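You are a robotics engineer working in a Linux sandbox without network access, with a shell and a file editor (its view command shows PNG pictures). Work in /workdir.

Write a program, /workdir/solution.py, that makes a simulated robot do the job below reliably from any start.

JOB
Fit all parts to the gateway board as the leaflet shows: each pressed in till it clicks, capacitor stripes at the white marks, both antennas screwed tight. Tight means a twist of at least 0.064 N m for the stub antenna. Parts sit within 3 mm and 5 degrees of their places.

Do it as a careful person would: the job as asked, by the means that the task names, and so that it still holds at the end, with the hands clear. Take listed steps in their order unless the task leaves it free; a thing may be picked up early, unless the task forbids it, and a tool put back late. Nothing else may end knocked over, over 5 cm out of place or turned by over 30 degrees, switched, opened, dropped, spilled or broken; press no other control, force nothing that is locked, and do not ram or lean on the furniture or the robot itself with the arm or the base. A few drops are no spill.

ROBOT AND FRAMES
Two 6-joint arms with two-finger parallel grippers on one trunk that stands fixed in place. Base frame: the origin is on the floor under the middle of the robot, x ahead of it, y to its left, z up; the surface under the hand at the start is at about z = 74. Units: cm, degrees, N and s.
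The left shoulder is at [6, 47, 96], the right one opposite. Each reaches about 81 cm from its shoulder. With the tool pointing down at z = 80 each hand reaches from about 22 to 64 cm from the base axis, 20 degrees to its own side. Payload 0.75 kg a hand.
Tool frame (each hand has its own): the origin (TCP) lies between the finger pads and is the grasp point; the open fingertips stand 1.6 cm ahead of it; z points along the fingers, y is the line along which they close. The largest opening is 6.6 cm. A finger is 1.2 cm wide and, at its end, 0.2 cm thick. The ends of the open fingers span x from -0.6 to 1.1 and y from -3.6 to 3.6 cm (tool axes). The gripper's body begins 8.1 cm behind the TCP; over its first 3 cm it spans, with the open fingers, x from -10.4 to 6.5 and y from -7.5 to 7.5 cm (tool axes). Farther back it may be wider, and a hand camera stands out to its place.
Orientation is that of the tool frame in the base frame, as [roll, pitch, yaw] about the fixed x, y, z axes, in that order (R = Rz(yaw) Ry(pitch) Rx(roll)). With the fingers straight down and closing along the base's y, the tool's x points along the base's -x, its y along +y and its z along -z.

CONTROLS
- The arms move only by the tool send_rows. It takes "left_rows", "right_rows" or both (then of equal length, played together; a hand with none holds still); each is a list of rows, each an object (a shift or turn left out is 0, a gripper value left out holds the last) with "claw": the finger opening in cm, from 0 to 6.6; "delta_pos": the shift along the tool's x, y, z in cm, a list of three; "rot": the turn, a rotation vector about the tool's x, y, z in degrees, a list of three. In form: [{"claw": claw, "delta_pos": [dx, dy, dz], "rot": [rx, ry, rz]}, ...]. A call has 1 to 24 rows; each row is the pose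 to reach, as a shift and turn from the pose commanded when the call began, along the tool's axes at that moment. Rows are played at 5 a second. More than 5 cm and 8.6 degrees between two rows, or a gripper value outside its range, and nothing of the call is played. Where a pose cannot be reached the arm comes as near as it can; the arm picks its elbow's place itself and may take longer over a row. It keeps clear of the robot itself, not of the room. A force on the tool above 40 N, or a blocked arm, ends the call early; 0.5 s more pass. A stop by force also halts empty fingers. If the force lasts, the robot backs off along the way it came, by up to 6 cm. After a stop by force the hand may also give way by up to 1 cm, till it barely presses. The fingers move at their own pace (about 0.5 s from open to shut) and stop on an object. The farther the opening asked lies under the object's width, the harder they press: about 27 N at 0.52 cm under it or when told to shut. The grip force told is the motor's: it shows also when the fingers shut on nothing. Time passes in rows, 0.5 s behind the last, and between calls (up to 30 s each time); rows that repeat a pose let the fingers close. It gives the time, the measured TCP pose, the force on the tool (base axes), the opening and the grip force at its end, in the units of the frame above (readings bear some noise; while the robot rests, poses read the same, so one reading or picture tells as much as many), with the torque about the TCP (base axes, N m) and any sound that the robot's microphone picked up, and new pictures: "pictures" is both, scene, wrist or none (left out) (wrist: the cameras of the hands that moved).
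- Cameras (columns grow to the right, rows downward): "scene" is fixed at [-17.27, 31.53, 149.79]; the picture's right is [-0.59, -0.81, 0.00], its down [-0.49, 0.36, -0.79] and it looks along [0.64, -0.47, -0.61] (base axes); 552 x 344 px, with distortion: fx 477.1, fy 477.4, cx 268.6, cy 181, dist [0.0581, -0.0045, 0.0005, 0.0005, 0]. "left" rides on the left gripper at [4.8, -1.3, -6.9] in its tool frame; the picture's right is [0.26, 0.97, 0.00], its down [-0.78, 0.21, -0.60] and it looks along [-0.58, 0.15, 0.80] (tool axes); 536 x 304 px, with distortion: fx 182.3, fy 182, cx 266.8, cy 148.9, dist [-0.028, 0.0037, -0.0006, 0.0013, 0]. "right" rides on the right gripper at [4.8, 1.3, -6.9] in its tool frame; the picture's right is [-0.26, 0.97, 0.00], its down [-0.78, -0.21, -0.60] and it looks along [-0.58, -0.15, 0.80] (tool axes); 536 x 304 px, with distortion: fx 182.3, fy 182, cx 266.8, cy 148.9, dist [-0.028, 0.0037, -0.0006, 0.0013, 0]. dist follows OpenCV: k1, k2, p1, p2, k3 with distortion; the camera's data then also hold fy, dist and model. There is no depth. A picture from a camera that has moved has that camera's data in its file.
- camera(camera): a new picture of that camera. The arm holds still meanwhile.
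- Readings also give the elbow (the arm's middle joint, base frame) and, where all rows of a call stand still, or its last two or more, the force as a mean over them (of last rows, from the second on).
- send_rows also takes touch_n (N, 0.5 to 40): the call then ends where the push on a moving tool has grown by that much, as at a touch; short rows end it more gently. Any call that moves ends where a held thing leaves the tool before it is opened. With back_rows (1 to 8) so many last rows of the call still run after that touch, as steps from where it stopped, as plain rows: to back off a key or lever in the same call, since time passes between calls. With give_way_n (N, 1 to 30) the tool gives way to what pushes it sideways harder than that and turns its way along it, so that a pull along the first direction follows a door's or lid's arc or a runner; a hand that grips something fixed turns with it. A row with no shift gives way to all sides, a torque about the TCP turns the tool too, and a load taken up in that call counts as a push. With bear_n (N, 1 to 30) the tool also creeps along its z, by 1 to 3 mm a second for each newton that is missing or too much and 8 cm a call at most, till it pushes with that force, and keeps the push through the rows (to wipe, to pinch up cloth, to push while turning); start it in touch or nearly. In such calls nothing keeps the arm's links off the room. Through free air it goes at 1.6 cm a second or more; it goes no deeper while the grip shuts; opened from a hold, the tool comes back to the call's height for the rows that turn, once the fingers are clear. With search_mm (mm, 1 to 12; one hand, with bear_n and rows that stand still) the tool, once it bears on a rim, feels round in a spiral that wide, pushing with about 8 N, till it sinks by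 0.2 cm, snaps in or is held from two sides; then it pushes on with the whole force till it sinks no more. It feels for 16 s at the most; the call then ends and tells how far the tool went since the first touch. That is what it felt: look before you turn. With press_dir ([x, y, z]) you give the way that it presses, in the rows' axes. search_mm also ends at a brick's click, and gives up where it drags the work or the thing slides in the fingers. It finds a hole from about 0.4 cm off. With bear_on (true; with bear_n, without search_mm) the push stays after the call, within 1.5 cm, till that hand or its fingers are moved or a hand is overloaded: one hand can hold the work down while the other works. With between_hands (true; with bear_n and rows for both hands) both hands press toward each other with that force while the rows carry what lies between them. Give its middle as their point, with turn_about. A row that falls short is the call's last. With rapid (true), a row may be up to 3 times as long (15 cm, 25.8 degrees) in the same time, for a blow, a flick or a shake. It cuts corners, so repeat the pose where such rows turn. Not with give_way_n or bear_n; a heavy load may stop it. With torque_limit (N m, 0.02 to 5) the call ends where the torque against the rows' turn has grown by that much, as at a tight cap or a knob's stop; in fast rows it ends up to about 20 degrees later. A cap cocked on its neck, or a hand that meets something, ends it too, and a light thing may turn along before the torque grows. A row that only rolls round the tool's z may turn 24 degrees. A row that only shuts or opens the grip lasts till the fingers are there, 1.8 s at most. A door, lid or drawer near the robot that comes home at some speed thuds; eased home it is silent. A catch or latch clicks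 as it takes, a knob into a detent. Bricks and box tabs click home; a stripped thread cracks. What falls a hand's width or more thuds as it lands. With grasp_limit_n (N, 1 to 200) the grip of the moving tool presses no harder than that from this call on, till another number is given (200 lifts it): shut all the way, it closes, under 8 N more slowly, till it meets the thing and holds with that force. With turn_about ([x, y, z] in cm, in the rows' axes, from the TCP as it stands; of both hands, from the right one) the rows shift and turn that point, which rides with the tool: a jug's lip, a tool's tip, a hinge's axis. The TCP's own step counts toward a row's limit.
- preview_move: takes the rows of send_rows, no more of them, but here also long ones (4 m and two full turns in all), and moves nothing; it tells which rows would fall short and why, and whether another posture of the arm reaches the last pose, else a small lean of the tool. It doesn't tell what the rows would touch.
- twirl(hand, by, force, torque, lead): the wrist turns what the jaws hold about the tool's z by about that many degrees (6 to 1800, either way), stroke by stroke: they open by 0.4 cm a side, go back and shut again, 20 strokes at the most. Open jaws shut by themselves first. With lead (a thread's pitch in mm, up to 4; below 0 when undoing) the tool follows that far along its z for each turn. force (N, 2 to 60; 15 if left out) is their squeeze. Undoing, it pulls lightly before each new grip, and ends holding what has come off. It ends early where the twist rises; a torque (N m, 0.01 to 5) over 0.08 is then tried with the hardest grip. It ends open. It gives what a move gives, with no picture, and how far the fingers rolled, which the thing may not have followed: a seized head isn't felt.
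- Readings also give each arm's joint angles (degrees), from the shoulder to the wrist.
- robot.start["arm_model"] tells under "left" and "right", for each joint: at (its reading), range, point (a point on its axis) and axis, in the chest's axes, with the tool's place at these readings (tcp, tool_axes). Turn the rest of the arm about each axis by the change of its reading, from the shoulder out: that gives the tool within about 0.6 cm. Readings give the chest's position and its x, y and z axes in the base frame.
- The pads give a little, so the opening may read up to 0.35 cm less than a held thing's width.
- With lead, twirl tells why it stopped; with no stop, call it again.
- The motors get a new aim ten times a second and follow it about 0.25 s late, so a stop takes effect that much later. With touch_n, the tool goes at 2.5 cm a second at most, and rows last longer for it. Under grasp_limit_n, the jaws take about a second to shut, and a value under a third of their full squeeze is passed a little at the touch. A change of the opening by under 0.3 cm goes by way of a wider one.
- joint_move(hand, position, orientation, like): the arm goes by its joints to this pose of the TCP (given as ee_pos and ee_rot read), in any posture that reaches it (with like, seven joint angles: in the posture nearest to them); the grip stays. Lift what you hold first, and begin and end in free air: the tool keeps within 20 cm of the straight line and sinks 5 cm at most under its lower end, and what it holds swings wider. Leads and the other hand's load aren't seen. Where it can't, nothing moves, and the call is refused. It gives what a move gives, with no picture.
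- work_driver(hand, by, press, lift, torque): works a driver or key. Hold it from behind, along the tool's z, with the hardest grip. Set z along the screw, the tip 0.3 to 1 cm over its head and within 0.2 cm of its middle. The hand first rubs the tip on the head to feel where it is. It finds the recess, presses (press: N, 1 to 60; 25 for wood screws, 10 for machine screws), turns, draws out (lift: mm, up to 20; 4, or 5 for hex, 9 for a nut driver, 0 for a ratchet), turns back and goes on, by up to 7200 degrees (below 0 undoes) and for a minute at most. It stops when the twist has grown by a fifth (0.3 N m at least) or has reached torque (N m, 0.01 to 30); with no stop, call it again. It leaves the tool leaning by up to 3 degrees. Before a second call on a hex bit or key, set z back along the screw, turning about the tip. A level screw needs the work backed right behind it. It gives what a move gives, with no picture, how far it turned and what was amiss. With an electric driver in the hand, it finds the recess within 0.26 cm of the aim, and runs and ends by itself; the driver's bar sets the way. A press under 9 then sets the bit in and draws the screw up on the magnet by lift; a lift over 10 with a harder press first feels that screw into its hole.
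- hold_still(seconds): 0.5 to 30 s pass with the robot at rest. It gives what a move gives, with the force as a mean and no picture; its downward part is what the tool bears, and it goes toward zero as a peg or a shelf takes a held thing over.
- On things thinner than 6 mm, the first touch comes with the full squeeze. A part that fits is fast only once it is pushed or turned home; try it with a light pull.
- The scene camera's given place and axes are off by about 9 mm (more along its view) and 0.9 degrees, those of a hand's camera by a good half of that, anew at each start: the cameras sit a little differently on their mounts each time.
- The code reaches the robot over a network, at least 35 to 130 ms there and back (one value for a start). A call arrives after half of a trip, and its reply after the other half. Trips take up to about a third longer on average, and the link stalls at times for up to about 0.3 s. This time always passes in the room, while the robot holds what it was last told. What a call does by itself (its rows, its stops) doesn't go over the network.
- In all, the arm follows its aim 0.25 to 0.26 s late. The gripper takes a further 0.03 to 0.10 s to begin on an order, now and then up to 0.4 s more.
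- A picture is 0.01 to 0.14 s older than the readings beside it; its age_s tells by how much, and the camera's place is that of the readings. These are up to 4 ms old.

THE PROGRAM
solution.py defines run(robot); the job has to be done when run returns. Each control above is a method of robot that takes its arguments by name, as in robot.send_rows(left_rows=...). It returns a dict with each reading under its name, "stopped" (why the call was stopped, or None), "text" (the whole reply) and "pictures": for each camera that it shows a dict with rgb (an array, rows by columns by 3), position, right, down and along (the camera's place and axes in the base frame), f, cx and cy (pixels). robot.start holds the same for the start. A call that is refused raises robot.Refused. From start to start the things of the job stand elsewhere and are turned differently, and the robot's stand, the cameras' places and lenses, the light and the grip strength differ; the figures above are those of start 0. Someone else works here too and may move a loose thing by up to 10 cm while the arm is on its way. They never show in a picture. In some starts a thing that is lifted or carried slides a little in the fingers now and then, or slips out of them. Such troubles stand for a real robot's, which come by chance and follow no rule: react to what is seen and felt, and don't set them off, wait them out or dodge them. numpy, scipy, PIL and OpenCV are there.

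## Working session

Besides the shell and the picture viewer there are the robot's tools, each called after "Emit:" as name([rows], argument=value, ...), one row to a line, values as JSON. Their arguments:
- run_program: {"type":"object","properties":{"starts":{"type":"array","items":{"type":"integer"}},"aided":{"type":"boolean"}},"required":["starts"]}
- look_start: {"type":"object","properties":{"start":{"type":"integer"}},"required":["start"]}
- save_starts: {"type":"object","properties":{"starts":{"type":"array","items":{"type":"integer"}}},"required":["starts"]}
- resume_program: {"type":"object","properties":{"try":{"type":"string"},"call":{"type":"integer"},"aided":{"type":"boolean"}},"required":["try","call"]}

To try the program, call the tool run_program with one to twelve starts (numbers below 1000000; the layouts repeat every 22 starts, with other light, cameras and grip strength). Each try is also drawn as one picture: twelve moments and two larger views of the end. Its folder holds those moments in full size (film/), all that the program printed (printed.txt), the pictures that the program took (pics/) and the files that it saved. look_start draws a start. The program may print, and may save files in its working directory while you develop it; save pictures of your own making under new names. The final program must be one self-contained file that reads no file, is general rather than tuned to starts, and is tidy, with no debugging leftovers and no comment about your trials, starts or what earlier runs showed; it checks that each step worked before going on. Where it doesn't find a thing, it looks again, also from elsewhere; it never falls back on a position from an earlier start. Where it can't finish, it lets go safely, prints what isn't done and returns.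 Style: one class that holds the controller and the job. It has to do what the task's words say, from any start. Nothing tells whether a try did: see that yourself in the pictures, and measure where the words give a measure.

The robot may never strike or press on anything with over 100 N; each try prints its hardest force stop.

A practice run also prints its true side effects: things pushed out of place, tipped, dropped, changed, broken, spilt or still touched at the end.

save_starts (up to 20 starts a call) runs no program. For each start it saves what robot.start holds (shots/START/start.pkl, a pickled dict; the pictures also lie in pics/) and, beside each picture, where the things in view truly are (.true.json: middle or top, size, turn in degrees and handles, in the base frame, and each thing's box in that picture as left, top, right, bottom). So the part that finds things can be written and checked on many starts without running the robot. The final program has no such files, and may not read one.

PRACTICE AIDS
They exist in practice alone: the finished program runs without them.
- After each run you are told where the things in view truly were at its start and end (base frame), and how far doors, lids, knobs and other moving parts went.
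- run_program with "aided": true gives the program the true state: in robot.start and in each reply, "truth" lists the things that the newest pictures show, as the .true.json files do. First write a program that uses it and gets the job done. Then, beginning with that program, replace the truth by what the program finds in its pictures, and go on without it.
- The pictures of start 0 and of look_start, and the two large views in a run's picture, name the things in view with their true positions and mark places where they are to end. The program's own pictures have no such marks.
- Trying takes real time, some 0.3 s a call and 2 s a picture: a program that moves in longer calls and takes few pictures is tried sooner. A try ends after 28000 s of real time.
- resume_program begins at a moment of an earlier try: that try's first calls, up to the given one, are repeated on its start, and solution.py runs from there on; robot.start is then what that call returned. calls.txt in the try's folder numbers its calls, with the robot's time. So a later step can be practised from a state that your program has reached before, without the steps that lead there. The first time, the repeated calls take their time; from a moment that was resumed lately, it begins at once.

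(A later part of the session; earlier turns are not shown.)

```bash
cd /workdir; cat src/b_parts.py src/e_plan.py dev/dbg.py dev/x5.py
```

```text
# ---------------------------------------------------------------- the parts
# Each part's frame has the station's axes when the part is seated, and its origin at the part's lowest end.

# Clouds of each material's colours in (warmth, tint, lightness): the middle, and the spread's triangular root.
COLOURS = (
    ("mat", (-22, -1, 53), (3.6, 0.4, 2.3, -8.1, -0.3, 16.2)),
    ("mat", (-23, -1, 89), (2.9, 0.0, 1.5, 2.2, -1.6, 15.7)),
    ("mat", (-18, -2, 126), (3.9, 0.0, 1.2, 9.4, -1.4, 10.1)),
    ("tray", (21, 17, 45), (6.9, 2.9, 2.7, -1.7, 5.5, 23.1)),
    ("tray", (19, 16, 92), (3.6, 0.8, 1.8, -8.5, -6.1, 15.0)),
    ("tray", (11, 10, 134), (4.2, 2.4, 1.9, -8.8, -4.7, 9.5)),
    ("orange", (57, 6, 54), (15.1, -2.4, 3.8, 2.9, -4.1, 20.6)),
    ("orange", (58, -8, 108), (20.2, -4.0, 5.6, -15.5, -8.3, 8.8)),
    ("red", (65, 41, 53), (15.1, 6.4, 2.9, 4.5, -12.9, 21.6)),
    ("blue", (-60, -4, 82), (10.7, 1.0, 4.5, 14.8, -23.7, 13.5)),
    ("navy", (-41, 12, 58), (10.7, 0.5, 3.9, 1.3, -6.4, 28.9)),
    ("green", (-10, -34, 39), (7.2, -0.7, 8.4, -2.5, -15.4, 24.5)),
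    ("green", (-3, -32, 108), (4.2, 2.9, 10.7, 5.2, 13.6, 13.0)),
    ("white", (2, 1, 111), (3.0, 0.1, 1.4, -1.7, 0.5, 14.0)),
    ("white", (2, 0, 142), (2.7, 0.3, 1.2, -1.1, -1.8, 12.2)),
    ("black", (-2, 3, -1), (6.1, 1.5, 2.2, -0.3, 5.6, 27.8)),
    ("gold", (32, -11, 73), (11.6, -2.3, 2.9, -3.8, -10.6, 38.8)),
    ("purple", (-12, 38, 58), (8.0, 0.0, 11.0, 0.0, 0.0, 30.0)))
MAT_COLOUR = np.array([0.85, 1.0, 1.12])
PLAIN = list(dict.fromkeys(name for name, _, _ in COLOURS))
# How much a colour speaks for a material, where that is not the usual: for its own colour and against all others.
LIKENESS = {
    "white": dict(navy=-1), "black": dict(green=-0.6), "green": dict(black=-0.2, gold=0.3), "purple": dict(navy=0.3),
    "navy": dict(blue=0.3, black=0, purple=0.3, white=-0.5), "blue": dict(navy=0.3, white=0), "red": dict(white=0, orange=0),
    "orange": dict(gold=0.3, red=0.3, white=-0.2), "gold": dict(white=0.2, black=0.1, green=0.3, orange=0, mat=-0.4, tray=-0.4),
    "pale": dict(white=1, mat=-0.3, tray=-0.3, navy=-1), "mirror": dict(white=0.2, mat=0, tray=0, navy=-0.7),
    "disc": dict(white=0.8, mat=0.2, tray=0.2, gold=0.5, black=0.2, navy=-1), "fin": dict(black=1, mat=-0.4, tray=-0.4),
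    "shade": dict(black=0.4, gold=0.3, orange=0.1, mat=-0.1, tray=-0.1), "print": dict(white=1, black=0.5),
    "hole": dict(green=0.8, gold=1.2, black=1.5), "screw": dict(green=0.8, white=1.5, gold=1, black=1, mat=0.5, tray=0.5),
    "pin": dict(white=1, mat=0, tray=0, navy=0, black=0, green=0)}
MATERIALS = list(dict.fromkeys(PLAIN + list(LIKENESS)))
EVIDENCE = np.array([[LIKENESS.get(material, {}).get(seen, 1 if seen == material else -1 if k < 2 else -0.4)
                      for material in MATERIALS] + [0] for k, seen in enumerate(PLAIN)], np.float32)
# Details that show as small dark (-1) or bright (1) spots, and how much that counts.
SPOTS = {"print": (-1, 1.0), "hole": (-1, 0.7), "screw": (1, 0.7), "pin": (1, 3.0)}


def even_directions(count):
    height, around = 1 - (2 * np.arange(count) + 1) / count, np.arange(count) * np.pi * (3 - np.sqrt(5))
    return np.c_[np.sqrt(1 - height ** 2)[:, None] * np.c_[np.cos(around), np.sin(around)], height]


DIRECTIONS = even_directions(150)


def first_piece(pieces, origin, rays):
    """The number of the piece that each ray meets first (-1 for none), and after how many ray lengths."""
    depths = np.array([entry(piece, origin, rays) for piece in pieces])
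    return np.where(np.isfinite(depths.min(0)), depths.argmin(0), -1), depths.min(0)


def surface_samples(pieces, count):
    """Points over the pieces, with the area that each stands for and the directions it is seen from."""
    rng = np.random.default_rng(0)
    sides = [np.cross(*(piece.triangles[:, i] - piece.triangles[:, 0] for i in (1, 2))) / 2 for piece in pieces]
    areas = [np.linalg.norm(side, axis=1) for side in sides]
    shares = np.array([area.sum() ** 0.75 for area in areas])
    points, normals, materials = [], [], []
    for piece, area, n in zip(pieces, areas, np.ceil(count * shares / shares.sum()).astype(int)):
        corners = piece.triangles[np.searchsorted(np.cumsum(area), (np.arange(n) + 0.5) / n * area.sum())]
        s, t = np.sqrt((np.arange(n) * 0.7549 + rng.random()) % 1), (np.arange(n) * 0.5698 + rng.random()) % 1
        spots = (np.c_[1 - s, s * (1 - t), s * t][..., None] * corners).sum(1)
        face = (spots @ piece.planes[:, :3].T + piece.planes[:, 3]).argmax(1)
        points.append(spots)
        normals.append(piece.planes[face, :3] * area.sum() / max(n, 1))
        materials += [MATERIALS.index(piece.material)] * n
    points, normals = np.concatenate(points), np.concatenate(normals)
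    seen = np.array([first_piece(pieces, 100 * d, points - 100 * d)[1] > 0.9999 for d in DIRECTIONS])
    facing = DIRECTIONS @ unit(normals).T > 0
    kept = (seen & facing).any(0)
    palette, layers = np.unique(np.array(materials)[kept], return_inverse=True)
    return Record(points=points[kept], normals=normals[kept], palette=palette, layers=layers, seen=(seen | ~facing)[:, kept])


def edge_samples(pieces):
    """Points along the pieces' edges, with their directions, the normals of the two faces and the piece's number."""
    rows = []
    for number, piece in enumerate(pieces):
        if np.sort(np.ptp(piece.vertices, axis=0))[1] > 0.2:
            for line, sides in zip(piece.lines, piece.sides):
                if np.linalg.norm(line[1] - line[0]) > 0.14:
                    rows += [(*found, piece.planes[sides, :3], number) for found in zip(*along_lines([line], 0.25))]
    return Record(**dict(zip(("points", "directions", "normals", "pieces"), map(np.array, zip(*rows)))))


def resting(corners, middle, up):
    """The pose in which a body lies on a level floor with this direction up and its middle over the origin."""
    up = unit(np.array(up, float))
    axis = unit(np.cross(up, EZ)) if abs(up[2]) < 1 else EX
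    return pose(-((corners - middle) @ up).min() * EZ, about(axis, slant(-up))) @ pose(-middle)


def model(name, sockets, colour, pieces, bulk, symmetry, ups, seat, cylinder=False):
    """A kind of part: its visible pieces, the plain bodies that enclose it and how often it repeats in a turn."""
    corners = np.concatenate([piece.vertices for piece in pieces])
    return Record(name=name, sockets=sockets, colour=colour, pieces=pieces, bulk=bulk, hull=solid(corners),
                  rests=np.array([resting(corners, bulk[0].vertices.mean(0), up) for up in ups]),
                  height=corners[:, 2].max(), area=np.sort(np.ptp(bulk[0].vertices, axis=0))[::2].prod(),
                  symmetry=about(EZ, np.arange(0, 360, 360 // symmetry)),
                  materials=np.array([MATERIALS.index(piece.material) for piece in pieces] + [-1]),
                  samples=surface_samples(pieces, 260), edges=edge_samples(pieces), seat=np.array(seat),
                  cylinder=cylinder, grasps=None)


def shield_can(name, socket, x, y):
    pieces = [block(x - 0.02, y - 0.02, (0, 1.19), "mirror"), block(x - 0.02, y - 0.02, (1.19, 1.2), "white")]
    return model(name, [socket], "white", pieces, [block(x, y, (0, 1.2))], 4 if x == y else 2, [EZ, -EZ], (0, 0, 0))


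def heat_sink():
    fins = [block(2.58, y, (0.22, 2.0), "black") for y in ((-1.22, -1.12), (1.12, 1.22))] + [block(2.5, 2.24, (0.22, 1.96), "fin")]
    return model("heat sink", ["U1", "U2"], "black", [block(2.58, 4.37, (0, 0.22), "black")] + fins,
                 [block(2.6, 2.46, (0, 2.0)), block(2.6, 4.4, (0, 0.25))], 2, [EZ, EX, -EZ], (0, 0, 0.07))


def fuse(colour, socket):
    pieces = [block(1.78, 0.38, (0.65, 1.72), colour), block(1.88, 0.48, (1.72, 1.88), colour)]
    pieces += [block(x, 0.06, (0, 0.65), "pale") for x in ((-0.72, -0.2), (0.2, 0.72))]
    return model(colour + " fuse", [socket], colour, pieces, [block(1.85, 0.5, (0.65, 1.9)), block(1.44, 0.08, (0, 0.65))], 2, [(0, 1, 0.055)], (0, 0, 0.2))


def terminal_plug(ways, socket):
    bulk = [block((-0.66, 0.69), 0.762 * ways - 0.03, (0.9, 2.49), "green"), block((-0.25, 0.65), 0.762 * ways - 0.2, (0, 0.9), "green")]
    pieces = list(bulk)
    for y in 0.762 * (np.arange(ways) - (ways - 1) / 2):
        pieces += [block((-0.67, -0.66), (y - 0.22, y + 0.22), (1.28, 1.8), "hole"),
                   rod(0.45, (2.49, 2.5), "screw", (0.1, y), 8)]
    return model("%d-way plug" % ways, [socket], "green", pieces, bulk, 1, [EZ, EX, -EX, EY, -EY, -EZ], (-0.1, 0, 0.1))


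def relay():
    pieces = [block(2.3, 1.5, (1.08, 3.35), "orange"), block(2.24, 1.44, (0.82, 1.08), "shade")]
    pieces += [block(x, (y - 0.03, y + 0.03), (0, 0.8), "shade") for x in ((-0.85, -0.3), (0.3, 0.85)) for y in (-0.4, 0.4)]
    return model("relay", ["K1", "K2", "K3"], "orange", pieces, [block(2.4, 1.6, (0.8, 3.4)), block(1.7, 0.88, (0, 0.8))], 2, [EZ, EX, EY, -EZ], (0, 0, 0.2))


def capacitor():
    arc = np.radians(np.linspace(-25, 25, 4))
    stripe = solid([(-1.115 * np.cos(a), 1.115 * np.sin(a), z) for a in arc for z in (0.55, 3.61)], "pale")
    pieces = [rod(2.2, (0.55, 3.6), "navy"), stripe, rod(1.7, (3.6, 3.61), "disc")]
    pieces += [rod(0.15, (0, 0.55), "pin", (x, 0), 5) for x in (-0.5, 0.5)]
    return model("capacitor", ["C1", "C2"], "navy", pieces, [rod(2.2, (0.55, 3.6)), block(1.15, 0.15, (0, 0.55))], 1,
                 [*about(EZ, np.arange(0, 360, 30)) @ EX, -EZ], (0, 0, -0.5), True)


def radio_card(colour, socket, key):
    pieces = [block(1.1, 3.37, (0.7, 3.49), "white"), block(0.95, 3.1, (3.49, 3.5), colour)]
    pieces += [block(0.16, y, (0, 0.7), "gold") for y in ((-1.4, key - 0.25), (key + 0.25, 1.4))]
    pieces += [block((-0.56, -0.55), 1.9, (1.35, 2.0), "print"), block((-0.56, -0.55), 2.3, (2.35, 2.8), "print")]
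    return model(colour + " radio card", [socket], "white", pieces, [block(1.16, 3.4, (0.7, 3.5)), block(0.16, 2.8, (0, 0.7))], 1, [-EX, EX, EY, -EY, -EZ], (0, 0, 0.2))


def antenna():
    pieces = [rod((1.15, 0.9), (1.0, 5.8), "black", sides=12), rod(1.4, (0, 1.0), "black", sides=12)]
    return model("antenna", ["ANT1", "ANT2"], "black", pieces, pieces, 12, [EZ, (1, 0, 0.05)], (0, 0, 0.9), True)


# The leaflet's steps, in order.
STEPS = ([shield_can("medium can", "SH1", 2.9, 3.7), shield_can("small can", "SH2", 2.7, 2.7),
          shield_can("long can", "SH3", 2.5, 4.9)], [heat_sink()], [fuse("red", "F1"), fuse("blue", "F2")],
         [terminal_plug(3, "J1"), terminal_plug(4, "J2"), terminal_plug(5, "J3")], [relay()], [capacitor()],
         [radio_card("orange", "M1", 0.5), radio_card("purple", "M2", -0.5)], [antenna()])
MODELS = [kind for step in STEPS for kind in step]


# ---------------------------------------------------------------- ways to hold a part

FINGERTIP = np.array([0.37, 0, 1.55])
# Points on a finger's gripping face, counted from the fingertip, and the area that each stands for.
PAD = np.array([(x * (0.48 + 0.25 * back) - 0.08 * back, 0, -back) for back in np.arange(0.05, 1.6, 0.15)
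                for x in np.linspace(-0.86, 0.86, 7)])
PAD_AREA = 0.021 * (1 - 0.5 * PAD[:, 2]) * np.exp(PAD[:, 2] / 1.2)
TIP_SKIN = FINGER_SKIN[FINGER_SKIN[:, 2] > -1]
# What it costs to lay a part down and take it up anew, against the cost of an awkward grasp.
REGRASP_TOLL = 7


def grasps_of(kind):
    """The ways to hold a part: each has the tool's axes, a width, and rated places for the tool (part's frame)."""
    if kind.grasps is None:
        kind.grasps = []
        for heading in range(0, 360, 15 if kind.cylinder else 90):
            spin = about(EZ, heading)
            low, high = (pick(kind.bulk[0].vertices @ spin, 0) for pick in (np.min, np.max))
            middle, half = (low + high) / 2, (high - low) / 2
            half[0] = 0.3 if kind.cylinder else half[0]
            spans = [np.arange(-int(reach / 0.12), int(reach / 0.12) + 1) * 0.12 for reach in half[::2] + 0.6]
            tips = np.array([(u, 0, z) for u in spans[0] for z in spans[1]])
            for lean in range(-180, 180, 15 if kind.cylinder else 10):
                axes = about(EY, lean) @ DOWN
                spots = tips[:, None] + PAD @ axes.T
                weights = np.clip((half[::2] - np.abs(spots[..., ::2])) / 0.1, 0, 1).prod(2) * PAD_AREA
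                area = weights.sum(1) + 1e-6
                centre = (weights[..., None] * spots).sum(1) / area[:, None]
                cost = (8 * np.maximum(1 - area / min(0.8, half[0] * 1.6), 0) ** 2 + 0.6 * np.abs(centre[:, 2])
                        + (30 if kind.cylinder else 7) * np.abs(centre[:, 0]) + 5 * np.maximum(np.abs(tips[:, 2]) - half[2] + 0.2, 0))
                good = np.nonzero((area > 0.09) & (cost < 9))[0]
                kind.grasps.append(Record(axes=spin @ axes, width=2 * half[1], cost=cost[good],
                                          places=(middle + tips[good] - axes @ FINGERTIP) @ spin.T))
    return kind.grasps


def tip_costs(grasp, place, obstacles, floor_gap):
    """For each place of a grasp, how badly the fingertips lack room round a part that has this pose."""
    tools = place @ pose(grasp.places, grasp.axes)
    tips = TIP_SKIN + (grasp.width / 2 + 0.25) * EY
    room = clearance(tools, np.r_[tips, tips @ MIRROR], np.zeros(2 * len(tips)), obstacles, 0.4)
    return np.where(room < floor_gap, np.inf, 12 * (0.4 - room) ** 2 + 2 * (0.4 - room))


def way_in(tool):
    """The direction nearest to straight up in which open fingers slide off what lies between them."""
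    return unit(EZ - tool[2, 1] * tool[:3, 1])


def cheapest_route(costs, goals, toll):
    """The carries (hand, grasp, from, to) from placement 0 to a goal; costs holds [hand, placement, grasp]."""
    onward = np.where(goals, 0, np.inf)
    levels = []
    for _ in range(4):
        ends = costs + onward[:, None]
        totals = costs + ends.min(1, keepdims=True)
        levels.append((totals, ends))
        onward = np.where(goals, np.inf, totals.min((0, 2)) + toll)
        onward[0] = np.inf
    best = [totals[:, 0].min() for totals, _ in levels]
    if np.isinf(min(best)):
        return None
    route, at = [], 0
    for totals, ends in levels[np.argmin(best)::-1]:
        hand, grasp = np.unravel_index(totals[:, at].argmin(), totals[:, at].shape)
        route.append((hand, grasp, at, ends[hand, :, grasp].argmin()))
        at = route[-1][3]
    return route
# ---- development harness
import pickle,time,sys,traceback,io,os
np.set_printoptions(precision=2,suppress=True,linewidth=200)
LOGF=open('log.txt','w'); VIEWS=[]; CALLS=[]; T0=time.time(); BASE=[0]
def log(*a): print(*a,file=LOGF,flush=True)
def extra(text): return ' | '.join(l for l in text.split('\n') if not l.startswith(('left_','right_','chest','clock','left joints','right joints','truth')))[:300]
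class Spy:
    def __init__(s,r): s._r=r; s.start=r.start; s.Refused=r.Refused; s.truth=r.start.get('truth')
    def __getattr__(s,name):
        f=getattr(s._r,name)
        def g(**k):
            r=f(**k)
            if r.get('truth'): s.truth=r['truth']
            CALLS.append((name,k,{a:b for a,b in r.items() if a not in('pictures','truth')}))
            return r
        return g
class Pk(pickle.Pickler):
    def persistent_id(s,o): return o.name if isinstance(o,Record) and any(o is k for k in MODELS) else None
class Up(pickle.Unpickler):
    def persistent_load(s,n): return [k for k in MODELS if k.name==n][0]
def dumps(o): b=io.BytesIO(); Pk(b).dump(o); return b.getvalue()
def state(s):
    d={k:v for k,v in vars(s).items() if k not in('robot','reply') and not callable(v)}
    d['arms']={h:Record(**{**vars(a),'masks':{}}) for h,a in s.arms.items()}; return d
def ncall(): return len(CALLS)+BASE[0]
def checkpoint(s,note=''):
    os.makedirs('st',exist_ok=True); open(f'st/{ncall()}.pkl','wb').write(dumps(state(s))); log('CHECKPOINT',ncall(),note,'cpu',round(time.process_time()))
def restore(s,path):
    vars(s).update(Up(open(path,'rb')).load()); BASE[0]=int(os.path.basename(path)[:-4]); s.take(s.robot.start)
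def rel(s,T): return inverse(s.station)@T
def hook(A):
    take=A.take; vo=A.view_of
    def t(s,r):
        take(s,r)
        if CALLS:
            n,k,_=CALLS[-1]; h=k.get('hand') or ('left' if 'left_rows' in k else 'right'); a=s.arms[h]; T=s.tool(h)
            if a.held: T=T@a.held.in_hand
            if s.station is not None: T=inverse(s.station)@T
            o={x:y for x,y in k.items() if x not in('hand','left_rows','right_rows','position','orientation','like')}
            fr=sys._getframe(1); who=[]
            while fr and len(who)<4:
                if fr.f_code.co_name not in('send','t','w','follow','step_joints'): who.append(fr.f_code.co_name)
                fr=fr.f_back
            log(f"  #{ncall()} t{r['clock']} {who[0]}/{who[1] if len(who)>1 else ''} {h[0]}{'*' if a.held else ''}",T[:3,3],'rv' if a.held else 'z',turn_vector(T[:3,:3]).round(1) if a.held else T[:3,2],'F',a.force.round(0),'w',a.width,r[h+'_finger_force'],o or '',extra(r['text']))
        return r
    def v(s,h):
        w=vo(s,h); a=s.arms[h]; VIEWS.append(dict(n=ncall(),hand=h,rgb=cv2.imencode('.png',w.rgb.astype(np.uint8))[1].tobytes(),tool=w.tool,camera=w.camera,lens=w.lens,q=w.q,width=w.width,truth=s.reply.get('truth'),tag=sys._getframe(2).f_code.co_name+'/'+sys._getframe(3).f_code.co_name,gains=w.gains,station=s.station,leaflet=s.leaflet,mount=a.mount,parts=dumps(s.parts)))
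        if len(VIEWS)%50==0: flush_views()
        return w
    A.take=t; A.view_of=v
    def wrap(name,show):
        f=getattr(A,name,None)
        if f is None: return
        def w(s,*a,**k):
            t0=time.process_time(); r=f(s,*a,**k); log(name.upper(),show(s,r,*a),'(%.1fs)'%(time.process_time()-t0)); return r
        setattr(A,name,w)
    pd=lambda s,p:f"{p.kind.name} {middle_of(p.kind,p.place).round(1)} up{p.place[2,:3]} m{p.match:.2f}{' ex' if p.examined else ''}{'' if p.flat else ' lean'}"
    wrap('perceive',lambda s,r,*a:'; '.join(pd(s,p) for p in r))
    wrap('plan',lambda s,c,p,*a:pd(s,p)+(' NONE' if c is None else f" -> {c.hand} {c.socket} more{c.more} slant {slant((p.place@c.hold)[:3,2]):.0f}>{slant((c.goal@c.hold)[:3,2]):.0f} w{c.width:.2f}+{c.opening-c.width:.1f} tip{apply(c.hold,FINGERTIP)} y{c.hold[:3,1]} camup {(p.place@c.hold)[2,0]:.1f}>{(c.goal@c.hold)[2,0]:.1f}"))
    wrap('sight_socket',lambda s,r,p,c:f"seat {rel(s,r)[:3,3]} fix {difference(r,c.goal)} part-seat {difference(s.place_of(p),r)}")
    rh=A.refit_held
    def refit(s,h,view,*a,**k):
        p=s.arms[h].held; b=p.in_hand; r=rh(s,h,view,*a,**k); L=pose(p.kind.height/2*EZ); log('REFIT',difference(p.in_hand@L,b@L),r if r is not None else ''); return r
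    A.refit_held=refit
hook(GatewayAssembler)
def flush_views():
    i=(len(VIEWS)-1)//50; pickle.dump(VIEWS[i*50:],open(f'views{i:02d}.pkl','wb'))
    if len(VIEWS)%50==0:
        for d in VIEWS: d.clear()
def dump(s):
    if len(VIEWS)%50: flush_views()
    pickle.dump(CALLS,open('calls.pkl','wb')); checkpoint(s,'end')
    log('real',time.time()-T0,'cpu',time.process_time())
def prepare(s):
    s.locate_station()
    s.calibrate_arm('right',[(0,0,1.5),(0,-3,1.5),(0,4,1.5),(0,-8,1.5),(-3,8,1.5),(3,-3,1.5),(-3,0,1.5),(3,8,1.5)])
    s.calibrate_arm('left',[(0,14,1),(0,12,1),(0,10,1),(0,14,1),(2,20,0),(2,30,0)])
    s.perceive(s.sweep(s.bench_spots(),28))
def work(s,steps):
    for step in steps:
        for i in range(14):
            checkpoint(s,step[0].name)
            used=[p.socket for p in s.parts if p.state=='seated']; free=lambda k:[x for x in k.sockets if x not in used]
            want=[k for k in step if free(k)]
            if not want: break
            loose=[p for p in s.parts if p.state=='loose' and not getattr(p,'skip',0)]
            c=[p for p in loose if any(p.kind is k for k in want)] or [p for p in loose if not p.examined and p.kind.colour in [k.colour for k in want]]
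            if not c:
                if not s.vacated: log('MISSING',[k.name for k in want]); break
                v=s.vacated.pop(); b=s.bench_spots(); s.perceive(s.sweep(b[np.linalg.norm(b-v,axis=1)<12],22)); continue
            p=max(c,key=lambda p:p.examined)
            try:
                if not p.examined: s.examine(p); continue
                cy=s.plan(p,free(p.kind)[:1],[])
                if cy is None: p.skip=1; continue
                if s.pick(p,cy): (s.insert if cy.socket else s.lay_down)(p,cy)
            except Trouble as e:
                log('TROUBLE',e); p.skip=1
                if p.state=='held': raise
def run(robot):
    s=GatewayAssembler(Spy(robot))
    try: prepare(s); work(s,STEPS[:-1])
    except Exception: log(traceback.format_exc())
    dump(s)
```

```bash
cd /workdir; cat src/a_geo.py
```

```text
"""Fits all parts to the gateway board in the order of the leaflet. Units: cm, degrees, N, s."""
from types import SimpleNamespace as Record

import cv2
import numpy as np
from scipy.spatial import ConvexHull
from scipy.spatial.transform import Rotation

Trouble = RuntimeError

# ---------------------------------------------------------------- geometry

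HANDS = ("left", "right")
EX, EY, EZ = np.eye(3)
DOWN = np.diag([-1.0, 1.0, -1.0])


CROSS = np.cross(np.eye(3), np.eye(3)[:, None]).reshape(3, 9)


def turn(vector):
    """Rotation matrices of rotation vectors in degrees."""
    v = np.radians(vector)
    angle = np.sqrt((v * v).sum(-1) + 1e-20)[..., None, None]
    k = (v @ CROSS).reshape(v.shape[:-1] + (3, 3)) / angle
    return np.eye(3) + np.sin(angle) * k + (1 - np.cos(angle)) * (k @ k)


def about(axis, degrees):
    return turn(np.asarray(degrees, float)[..., None] * axis)


def turn_vector(matrix):
    return Rotation.from_matrix(matrix.reshape(-1, 3, 3)).as_rotvec(degrees=True).reshape(matrix.shape[:-1])


def angle_of(matrix):
    return np.degrees(np.arccos(np.clip((np.trace(matrix, axis1=-2, axis2=-1) - 1) / 2, -1, 1)))


def unit(v):
    return v / np.maximum(np.linalg.norm(v, axis=-1, keepdims=True), 1e-9)


def slant(directions):
    """By how many degrees directions lean from straight down."""
    return np.degrees(np.arccos(np.clip(-directions[..., 2], -1, 1)))


def pose(position=(0, 0, 0), rotation=np.eye(3)):
    """Homogeneous transforms; the leading axes of the arguments broadcast."""
    position, rotation = np.asarray(position, float), np.asarray(rotation, float)
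    t = np.zeros(np.broadcast_shapes(position.shape[:-1], rotation.shape[:-2]) + (4, 4))
    t[..., :3, :3], t[..., :3, 3], t[..., 3, 3] = rotation, position, 1
    return t


def inverse(t):
    back = np.swapaxes(t[..., :3, :3], -1, -2)
    return pose(-(back @ t[..., :3, 3:])[..., 0], back)


def apply(t, points):
    return np.asarray(points, float) @ np.swapaxes(t[..., :3, :3], -1, -2) + (
        t[:3, 3] if t.ndim == 2 else t[..., None, :3, 3])


def nudged(t, step):
    """The pose shifted by step[:3] and turned about its own origin by step[3:], in the outer axes."""
    step = np.asarray(step, float)
    return pose(t[..., :3, 3] + step[..., :3], turn(step[..., 3:]) @ t[..., :3, :3])


def shifted(t, shift):
    return pose(t[..., :3, 3] + shift, t[..., :3, :3])


def difference(a, b):
    """The step that nudges pose b onto pose a."""
    return np.concatenate([a[..., :3, 3] - b[..., :3, 3], turn_vector(a[..., :3, :3] @ b[..., :3, :3].swapaxes(-1, -2))], -1)


def along_lines(lines, spacing):
    """Points spread over line segments, and the segments' directions there."""
    points, directions = [], []
    for a, b in np.asarray(lines, float):
        n = max(1, round(np.linalg.norm(b - a) / spacing))
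        points.append(a + np.outer((np.arange(n) + 0.5) / n, b - a))
        directions.append(np.tile(unit(b - a), (n, 1)))
    return np.concatenate(points), np.concatenate(directions)


def best_of(score, spread, rounds, count, rng):
    """Cross-entropy search about zero for the parameters with the highest score."""
    mean, cov = np.zeros(len(spread)), np.diag(np.square(spread))
    best, top = mean, -np.inf
    for _ in range(rounds):
        trial = mean + rng.standard_normal((count, len(spread))) @ np.linalg.cholesky(cov).T
        trial[0] = best
        value = score(trial)
        elite = trial[np.argsort(-value)[:max(8, count // 10)]]
        best, top = elite[0], value.max()
        cov = 0.3 * cov + 0.7 * (elite - mean).T @ (elite - mean) / len(elite)
        mean = elite.mean(0)
    return best, top


def least_errors(errors, x, rounds=6):
    """Gauss-Newton fit; errors takes a stack of parameter sets, and large errors count less in later rounds."""
    for i in range(rounds):
        values = errors(x + 1e-4 * np.eye(len(x) + 1, len(x), -1))
        slopes = (values[1:] - values[0]) / 1e-4
        weighted = slopes / np.sqrt(1 + (i > 1) * (values[0] / 2) ** 2)
        x = x - np.linalg.solve(weighted @ slopes.T, weighted @ values[0])
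    return x, values[0]


# ---------------------------------------------------------------- cameras

def project(lens, points):
    """Pixels of points given in the camera's frame."""
    fx, fy, cx, cy, k1, k2, p1, p2, k3 = lens
    depth = np.maximum(points[..., 2], 0.3)
    x, y = np.clip(points[..., 0] / depth, -3, 3), np.clip(points[..., 1] / depth, -3, 3)
    r2 = x * x + y * y
    gain = 1 + r2 * (k1 + r2 * (k2 + r2 * k3))
    return np.stack([fx * (x * gain + 2 * p1 * x * y + p2 * (r2 + 2 * x * x)) + cx,
                     fy * (y * gain + p1 * (r2 + 2 * y * y) + 2 * p2 * x * y) + cy], -1)


def sight_lines(lens, pixels):
    """Directions in the camera's frame that these pixels look along."""
    matrix = np.array([[lens[0], 0, lens[2]], [0, lens[1], lens[3]], [0, 0, 1]])
    flat = cv2.undistortPoints(np.asarray(pixels, float).reshape(-1, 1, 2), matrix, np.array(lens[4:]))
    return np.c_[flat[:, 0], np.ones(len(flat))]


def lens_of(picture):
    return (picture["f"], picture.get("fy", picture["f"]), picture["cx"], picture["cy"],
            *picture.get("dist", (0.0,) * 5))


def sample(image, pixels):
    """The image's values at fractional pixels."""
    flat = np.asarray(pixels, np.float32).reshape(-1, 2)
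    grid = np.resize(flat, (len(flat) // 1024 + 1, 1024, 2))
    values = cv2.remap(image, grid, None, cv2.INTER_LINEAR, borderMode=cv2.BORDER_REPLICATE)
    return values.reshape(-1, *image.shape[2:])[:len(flat)].reshape(pixels.shape[:-1] + image.shape[2:])


def in_picture(image, pixels, margin=3):
    return ((pixels > margin) & (pixels < np.array(image.shape[1::-1]) - 1 - margin)).all(-1)


def line_normals(lens, points, directions):
    """Pixels of points on lines (camera frame) and the lines' normals in the picture."""
    pixels = project(lens, points)
    ahead = unit(project(lens, points + 0.01 * directions) - pixels)
    return pixels, np.stack([ahead[..., 1], -ahead[..., 0]], -1)


def peak(response, offsets):
    """Where each row of the response is highest, to a fraction of a step, and how high."""
    i = np.clip(response.argmax(1), 1, len(offsets) - 2)
    a, b, c = (response[np.arange(len(i)), i + k] for k in (-1, 0, 1))
    inside = (b >= a) & (b >= c)
    fraction = np.clip(0.5 * (a - c) / np.minimum(a - 2 * b + c, -1e-6), -0.5, 0.5)
    return offsets[i] + fraction * (offsets[1] - offsets[0]), np.where(inside, b, 0)


def across(image, pixels, normals, offsets):
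    return sample(image, pixels[:, None] + offsets[:, None] * normals[:, None])


def find_steps(image, pixels, normals, reach):
    """Offsets along the normals of the strongest rise of a one-channel image, and its size."""
    offsets = np.arange(-reach, reach + 0.01, 0.5)
    rise = across(image, pixels, normals, offsets + 1.0) - across(image, pixels, normals, offsets - 1.0)
    return peak(rise, offsets)
```

```bash
cd /workdir; awk '/#29[0-9] /{f=1} f' runs/014_start1/log.txt | cut -c1-190 | head -90
```

```text
  #290 t416.2 go_over/insert r* [-0.1   3.8   2.08] rv [-0.2  0.2  0.2] F [2. 1. 4.] w 2.49 26.4  
  #291 t417.0 grip/look r* [-0.13  3.8   1.94] rv [-0.2  0.2  0.2] F [1. 1. 4.] w 2.49 26.2 {'pictures': 'wrist'} 
REFIT [ 0.05 -0.01  0.08 -0.04  3.29  0.2 ] 
SIGHT_SOCKET seat [0.   3.85 0.05] fix [ 0.    0.05 -0.02 -0.21  0.1   0.05] part-seat [-0.12 -0.13  1.79 -3.27  0.15 -0.03] (0.2s)
  #292 t418.0 creep/insert r* [0.09 3.98 1.43] rv [-0.1 -0.1 -0.1] F [3. 1. 4.] w 2.49 26.9  
  #293 t418.8 grip/look r* [0.06 4.01 1.42] rv [ 0.  -0.  -0.2] F [2. 1. 4.] w 2.49 26.3 {'pictures': 'wrist'} 
REFIT [ 0.01 -0.    0.01 -0.04  0.59  0.08] 
SIGHT_SOCKET seat [0.   3.83 0.08] fix [ 0.    0.03  0.01 -0.16 -0.08  0.  ] part-seat [ 0.06  0.16  1.33 -0.4   0.13 -0.28] (0.2s)
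  #294 t419.8 creep/line_up r* [-0.18  3.74  1.22] rv [-1.2  0.4  0.2] F [-2.  1.  2.] w 2.49 26.1  
  #295 t420.6 creep/line_up r* [-0.02  3.74  1.14] rv [-1.3  0.1  0.3] F [-0. -0.  2.] w 2.49 26.7  
  #296 t421.5 creep/line_up r* [0.03 3.92 1.22] rv [-0.6  0.1  0. ] F [1. 2. 2.] w 2.49 26.1  
  #297 t422.4 creep/line_up r* [0.01 3.87 1.18] rv [-0.8  0.1  0. ] F [0. 2. 2.] w 2.49 26.3  
  #298 t423.3 creep/insert r* [0.06 3.89 0.84] rv [-0.6 -0.3  0.2] F [1. 1. 3.] w 2.49 25.9  
  #299 t424.3 creep/insert r* [0.09 3.92 0.16] rv [ 0.4 -0.1 -0.1] F [1. 2. 5.] w 2.49 26.6  
  #300 t425.3 bear/insert r* [0.09 3.92 0.13] rv [ 0.6 -0.2 -0.1] F [ 2.  2. 10.] w 2.49 26.7  
  #301 t426.4 bear/insert r* [ 0.08  3.99 -0.04] rv [ 0.6 -0.2 -0.2] F [ 4.  4. 12.] w 2.51 27.0  heard: snap
  #302 t427.4 bear/insert r* [ 0.06  3.99 -0.05] rv [ 0.6 -0.1 -0.2] F [-6.  0.  3.] w 2.47 26.4  
  #303 t429.2 grip/let_go r* [-0.04  3.98 -0.03] rv [ 0.6  0.1 -0.1] F [-3. -0.  1.] w 4.02 0.0  
  #304 t430.5 glide/let_go r [0.08 3.79 6.24] z [-0.    0.42 -0.91] F [-2. -1. -6.] w 4.02 0.1  
  #305 t431.5 grip/look r [0.15 3.77 6.31] z [-0.    0.42 -0.91] F [-2. -1. -6.] w 6.58 0.1 {'pictures': 'wrist'} 
CHECKPOINT 305 heat sink cpu 88
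  #306 t432.5 travel/look_from r [0.36 3.82 8.54] z [-0.    0.42 -0.91] F [-2. -1. -5.] w 6.58 0.0  
  #307 t434.1 swing/travel r [ -3.03 -36.15   8.17] z [-0.21  0.01 -0.98] F [-11.   4.   0.] w 6.58 0.0  
  #308 t434.9 travel/look_from r [ -3.03 -36.22   5.53] z [-0.21  0.01 -0.98] F [ 2. -2.  3.] w 6.58 0.1  
  #309 t435.7 grip/look r [ -3.05 -36.19   5.43] z [-0.21  0.01 -0.98] F [ 2. -1.  4.] w 6.58 0.0 {'pictures': 'wrist'} 
  #310 t436.9 travel/look_from r [ -3.12 -36.1   11.71] z [-0.21  0.01 -0.98] F [-1. -0. -5.] w 6.58 0.1  
  #311 t438.5 swing/travel r [ -3.1  -32.06  11.51] z [ 0.   -0.58 -0.81] F [10. -1. -4.] w 6.58 0.0  
  #312 t439.7 travel/look_from r [ -3.12 -31.94   4.63] z [-0.   -0.58 -0.81] F [3. 1. 3.] w 6.58 0.2  
  #313 t440.6 grip/look r [ -3.12 -31.94   4.59] z [ 0.   -0.58 -0.81] F [2. 0. 4.] w 6.58 0.1 {'pictures': 'wrist'} 
PERCEIVE antenna [ 43.4 -65.   77.2] up[-0.    0.01  1.  ] m0.87 ex (2.1s)
CHECKPOINT 313 heat sink cpu 91
  #314 t443.8 travel/look_from r [ -3.03 -31.88   8.44] z [ 0.01 -0.58 -0.81] F [-2. -0. -6.] w 6.58 0.1  
  #315 t445.7 swing/travel r [-3.32 20.12  8.25] z [-0.    0.2  -0.98] F [-10.  -8.   2.] w 6.58 0.0  
  #316 t446.8 travel/look_from r [-3.19 20.22  5.31] z [-0.    0.21 -0.98] F [1. 2. 4.] w 6.58 0.0  
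  #317 t447.6 grip/look r [-3.2  20.23  5.16] z [-0.    0.21 -0.98] F [1. 2. 3.] w 6.58 0.0 {'pictures': 'wrist'} 
  #318 t449.0 travel/look_from r [-3.16 20.29 11.48] z [-0.    0.21 -0.98] F [ 1. -1. -6.] w 6.58 0.1  
  #319 t450.7 swing/travel r [-5.96 23.39 11.33] z [ 0.5  -0.29 -0.81] F [ -7. -12.  -0.] w 6.58 0.2  
  #320 t451.9 travel/look_from r [-5.94 23.35  4.7 ] z [ 0.51 -0.29 -0.81] F [2. 3. 3.] w 6.58 0.1  
  #321 t452.8 grip/look r [-5.95 23.36  4.67] z [ 0.51 -0.29 -0.81] F [2. 2. 4.] w 6.58 0.1 {'pictures': 'wrist'} 
PERCEIVE antenna [43.5 -8.8 77.4] up[-0.  0.  1.] m0.83 ex; heat sink [49.9  2.1 75.5] up[ 0.  0. -1.] m0.44 (2.9s)
CHECKPOINT 321 heat sink cpu 94
  #322 t457.1 travel/look_from r [-5.95 23.45 11.04] z [ 0.51 -0.29 -0.81] F [-1. -2. -5.] w 6.58 0.1  
  #323 t458.8 swing/travel r [ 2.06 30.25 11.33] z [ 0.2   0.35 -0.92] F [-14. -14.  -0.] w 6.58 0.2  
  #324 t460.0 travel/look_from r [ 2.07 30.3   3.74] z [ 0.2   0.36 -0.91] F [2. 2. 4.] w 6.58 0.0  
  #325 t460.9 grip/look r [ 2.08 30.31  3.7 ] z [ 0.2   0.36 -0.91] F [2. 2. 3.] w 6.58 0.1 {'pictures': 'wrist'} 
  #326 t462.3 travel/look_from r [ 2.13 30.26  8.22] z [ 0.21  0.35 -0.91] F [-0. -1. -6.] w 6.58 0.0  
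  #327 t464.3 swing/travel r [-1.32 33.29  8.45] z [ 0.74  0.   -0.67] F [1. 2. 4.] w 6.58 0.1  
  #328 t465.3 travel/look_from r [-1.33 33.34  2.65] z [ 0.74  0.   -0.67] F [ -9. -15.   4.] w 6.58 0.1  
  #329 t466.1 grip/look r [-1.29 33.41  2.72] z [ 0.74  0.   -0.67] F [ -8. -15.   4.] w 6.58 0.1 {'pictures': 'wrist'} 
PERCEIVE heat sink [49.5  3.1 75.5] up[0. 0. 1.] m0.92 (1.3s)
CHECKPOINT 329 heat sink cpu 96
  #330 t468.7 travel/look_from r [-1.26 33.39  8.21] z [ 0.74  0.   -0.67] F [-0. -1. -6.] w 6.58 0.1  
  #331 t470.7 swing/travel r [ 1.87 29.85  8.44] z [ 0.2   0.35 -0.91] F [ 5.  5. -5.] w 6.58 0.0  
  #332 t472.1 travel/look_from r [ 1.7  29.66  3.36] z [ 0.21  0.36 -0.91] F [1. 0. 3.] w 6.58 0.1  
  #333 t472.9 grip/look r [ 1.68 29.62  3.24] z [ 0.21  0.35 -0.91] F [-2. -2.  3.] w 6.58 0.1 {'pictures': 'wrist'} 
  #334 t474.9 travel/look_from r [ 1.51 29.47  8.3 ] z [ 0.21  0.35 -0.91] F [ 0. -1. -5.] w 6.58 0.0  
  #335 t476.9 swing/travel r [-0.43 28.49  8.36] z [ 0.2   0.35 -0.91] F [14. 13. -4.] w 6.58 0.0  
  #336 t477.9 travel/look_from r [-0.56 28.53  4.32] z [ 0.2   0.35 -0.91] F [1. 0. 4.] w 6.58 0.0  
  #337 t478.8 grip/look r [-0.64 28.48  4.05] z [ 0.2   0.35 -0.92] F [-4. -4.  3.] w 6.58 0.0 {'pictures': 'wrist'} 
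PERCEIVE heat sink [49.6  3.3 75.4] up[ 0. -0.  1.] m0.87 ex (1.4s)
CHECKPOINT 337 heat sink cpu 98
PLAN heat sink [49.6  3.3 75.4] up[ 0. -0.  1.] m0.87 ex -> right U2 more0 slant 30>30 w2.46+1.4 tip[ 0.24 -0.    1.48] y[-0. -1.  0.] camup 0.5>0.5 (0.2s)
  #338 t481.7 travel/go_over r [-0.73 28.36  8.4 ] z [ 0.2   0.35 -0.92] F [-1. -1. -6.] w 6.58 0.0  
  #339 t483.9 swing/travel r [ 0.81 33.11  8.38] z [ 0.48  0.12 -0.87] F [-12. -18.   0.] w 6.58 0.0  
  #340 t485.0 travel/go_over r [ 0.74 32.99  4.4 ] z [ 0.49  0.13 -0.86] F [-2. -3.  3.] w 6.58 0.2  
  #341 t485.8 go_over/pick r [ 0.66 33.02  3.  ] z [ 0.48  0.12 -0.87] F [-12. -17.   3.] w 6.58 0.1  
  #342 t486.6 grip/look r [ 0.68 33.05  3.04] z [ 0.48  0.13 -0.87] F [-12. -16.   3.] w 6.58 0.1 {'pictures': 'wrist'} 
  #343 t487.8 grip/pick r [ 0.77 33.02  2.98] z [ 0.49  0.12 -0.87] F [-10. -16.   3.] w 3.88 0.1  
  #344 t489.0 creep/pick r [ 0.85 33.09  1.25] z [ 0.48  0.12 -0.87] F [-11. -18.   4.] w 3.88 0.1  
  #345 t489.9 creep/line_up r [ 0.84 33.38  1.27] z [ 0.48  0.13 -0.86] F [1. 3. 2.] w 3.88 0.0  
  #346 t490.7 creep/line_up r [ 0.73 33.08  1.11] z [ 0.48  0.12 -0.87] F [-4. -4.  3.] w 3.88 0.0  
  #347 t491.5 creep/line_up r [ 0.81 33.09  1.18] z [ 0.48  0.12 -0.87] F [3. 4. 1.] w 3.88 0.1  
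  #348 t492.5 creep/pick r [ 0.67 32.93  0.24] z [ 0.48  0.12 -0.87] F [-3. -5.  3.] w 3.88 0.1  
  #349 t493.3 creep/pick r [ 0.8  33.08  0.34] z [ 0.49  0.13 -0.86] F [10. 14. -6.] w 3.88 0.0  
  #350 t494.4 grip/pick r [ 0.82 33.05  0.38] z [ 0.49  0.13 -0.86] F [ 9. 12. -2.] w 2.29 23.9  
  #351 t495.6 glide/pick r* [ 1.55 33.17  1.02] rv [-0.5  0.2 15.3] F [-2. -1. -6.] w 2.29 23.9  
  #352 t496.4 grip/look r* [ 1.55 33.18  1.07] rv [-0.5  0.2 15.3] F [-1. -1. -6.] w 2.29 22.9 {'pictures': 'wrist'} 
REFIT [-0.   -0.03 -0.01 -0.08 -0.58  0.14] 
  #353 t497.9 travel/go_over r* [ 1.59 33.27  8.62] rv [-0.7  0.8 15.3] F [-1. -0. -6.] w 2.29 23.5  
Traceback (most recent call last):
  File "solution.py", line 2037, in run
    try: prepare(s); work(s,STEPS[:-1])
                     ~~~~^^^^^^^^^^^^^^
  File "solution.py", line 2031, in work
    if s.pick(p,cy): (s.insert if cy.socket else s.lay_down)(p,cy)
                     ~~~~~~~~~~~~~~~~~~~~~~~~~~~~~~~~~~~~~~~^^^^^^
  File "solution.py", line 1915, in insert
    self.go_over(hand, shifted(carry.goal, depth * EZ) @ inverse(part.in_hand), 1.2)
    ~~~~~~~~~~~~^^^^^^^^^^^^^^^^^^^^^^^^^^^^^^^^^^^^^^^^^^^^^^^^^^^^^^^^^^^^^^^^^^^^
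  File "solution.py", line 1831, in go_over
```

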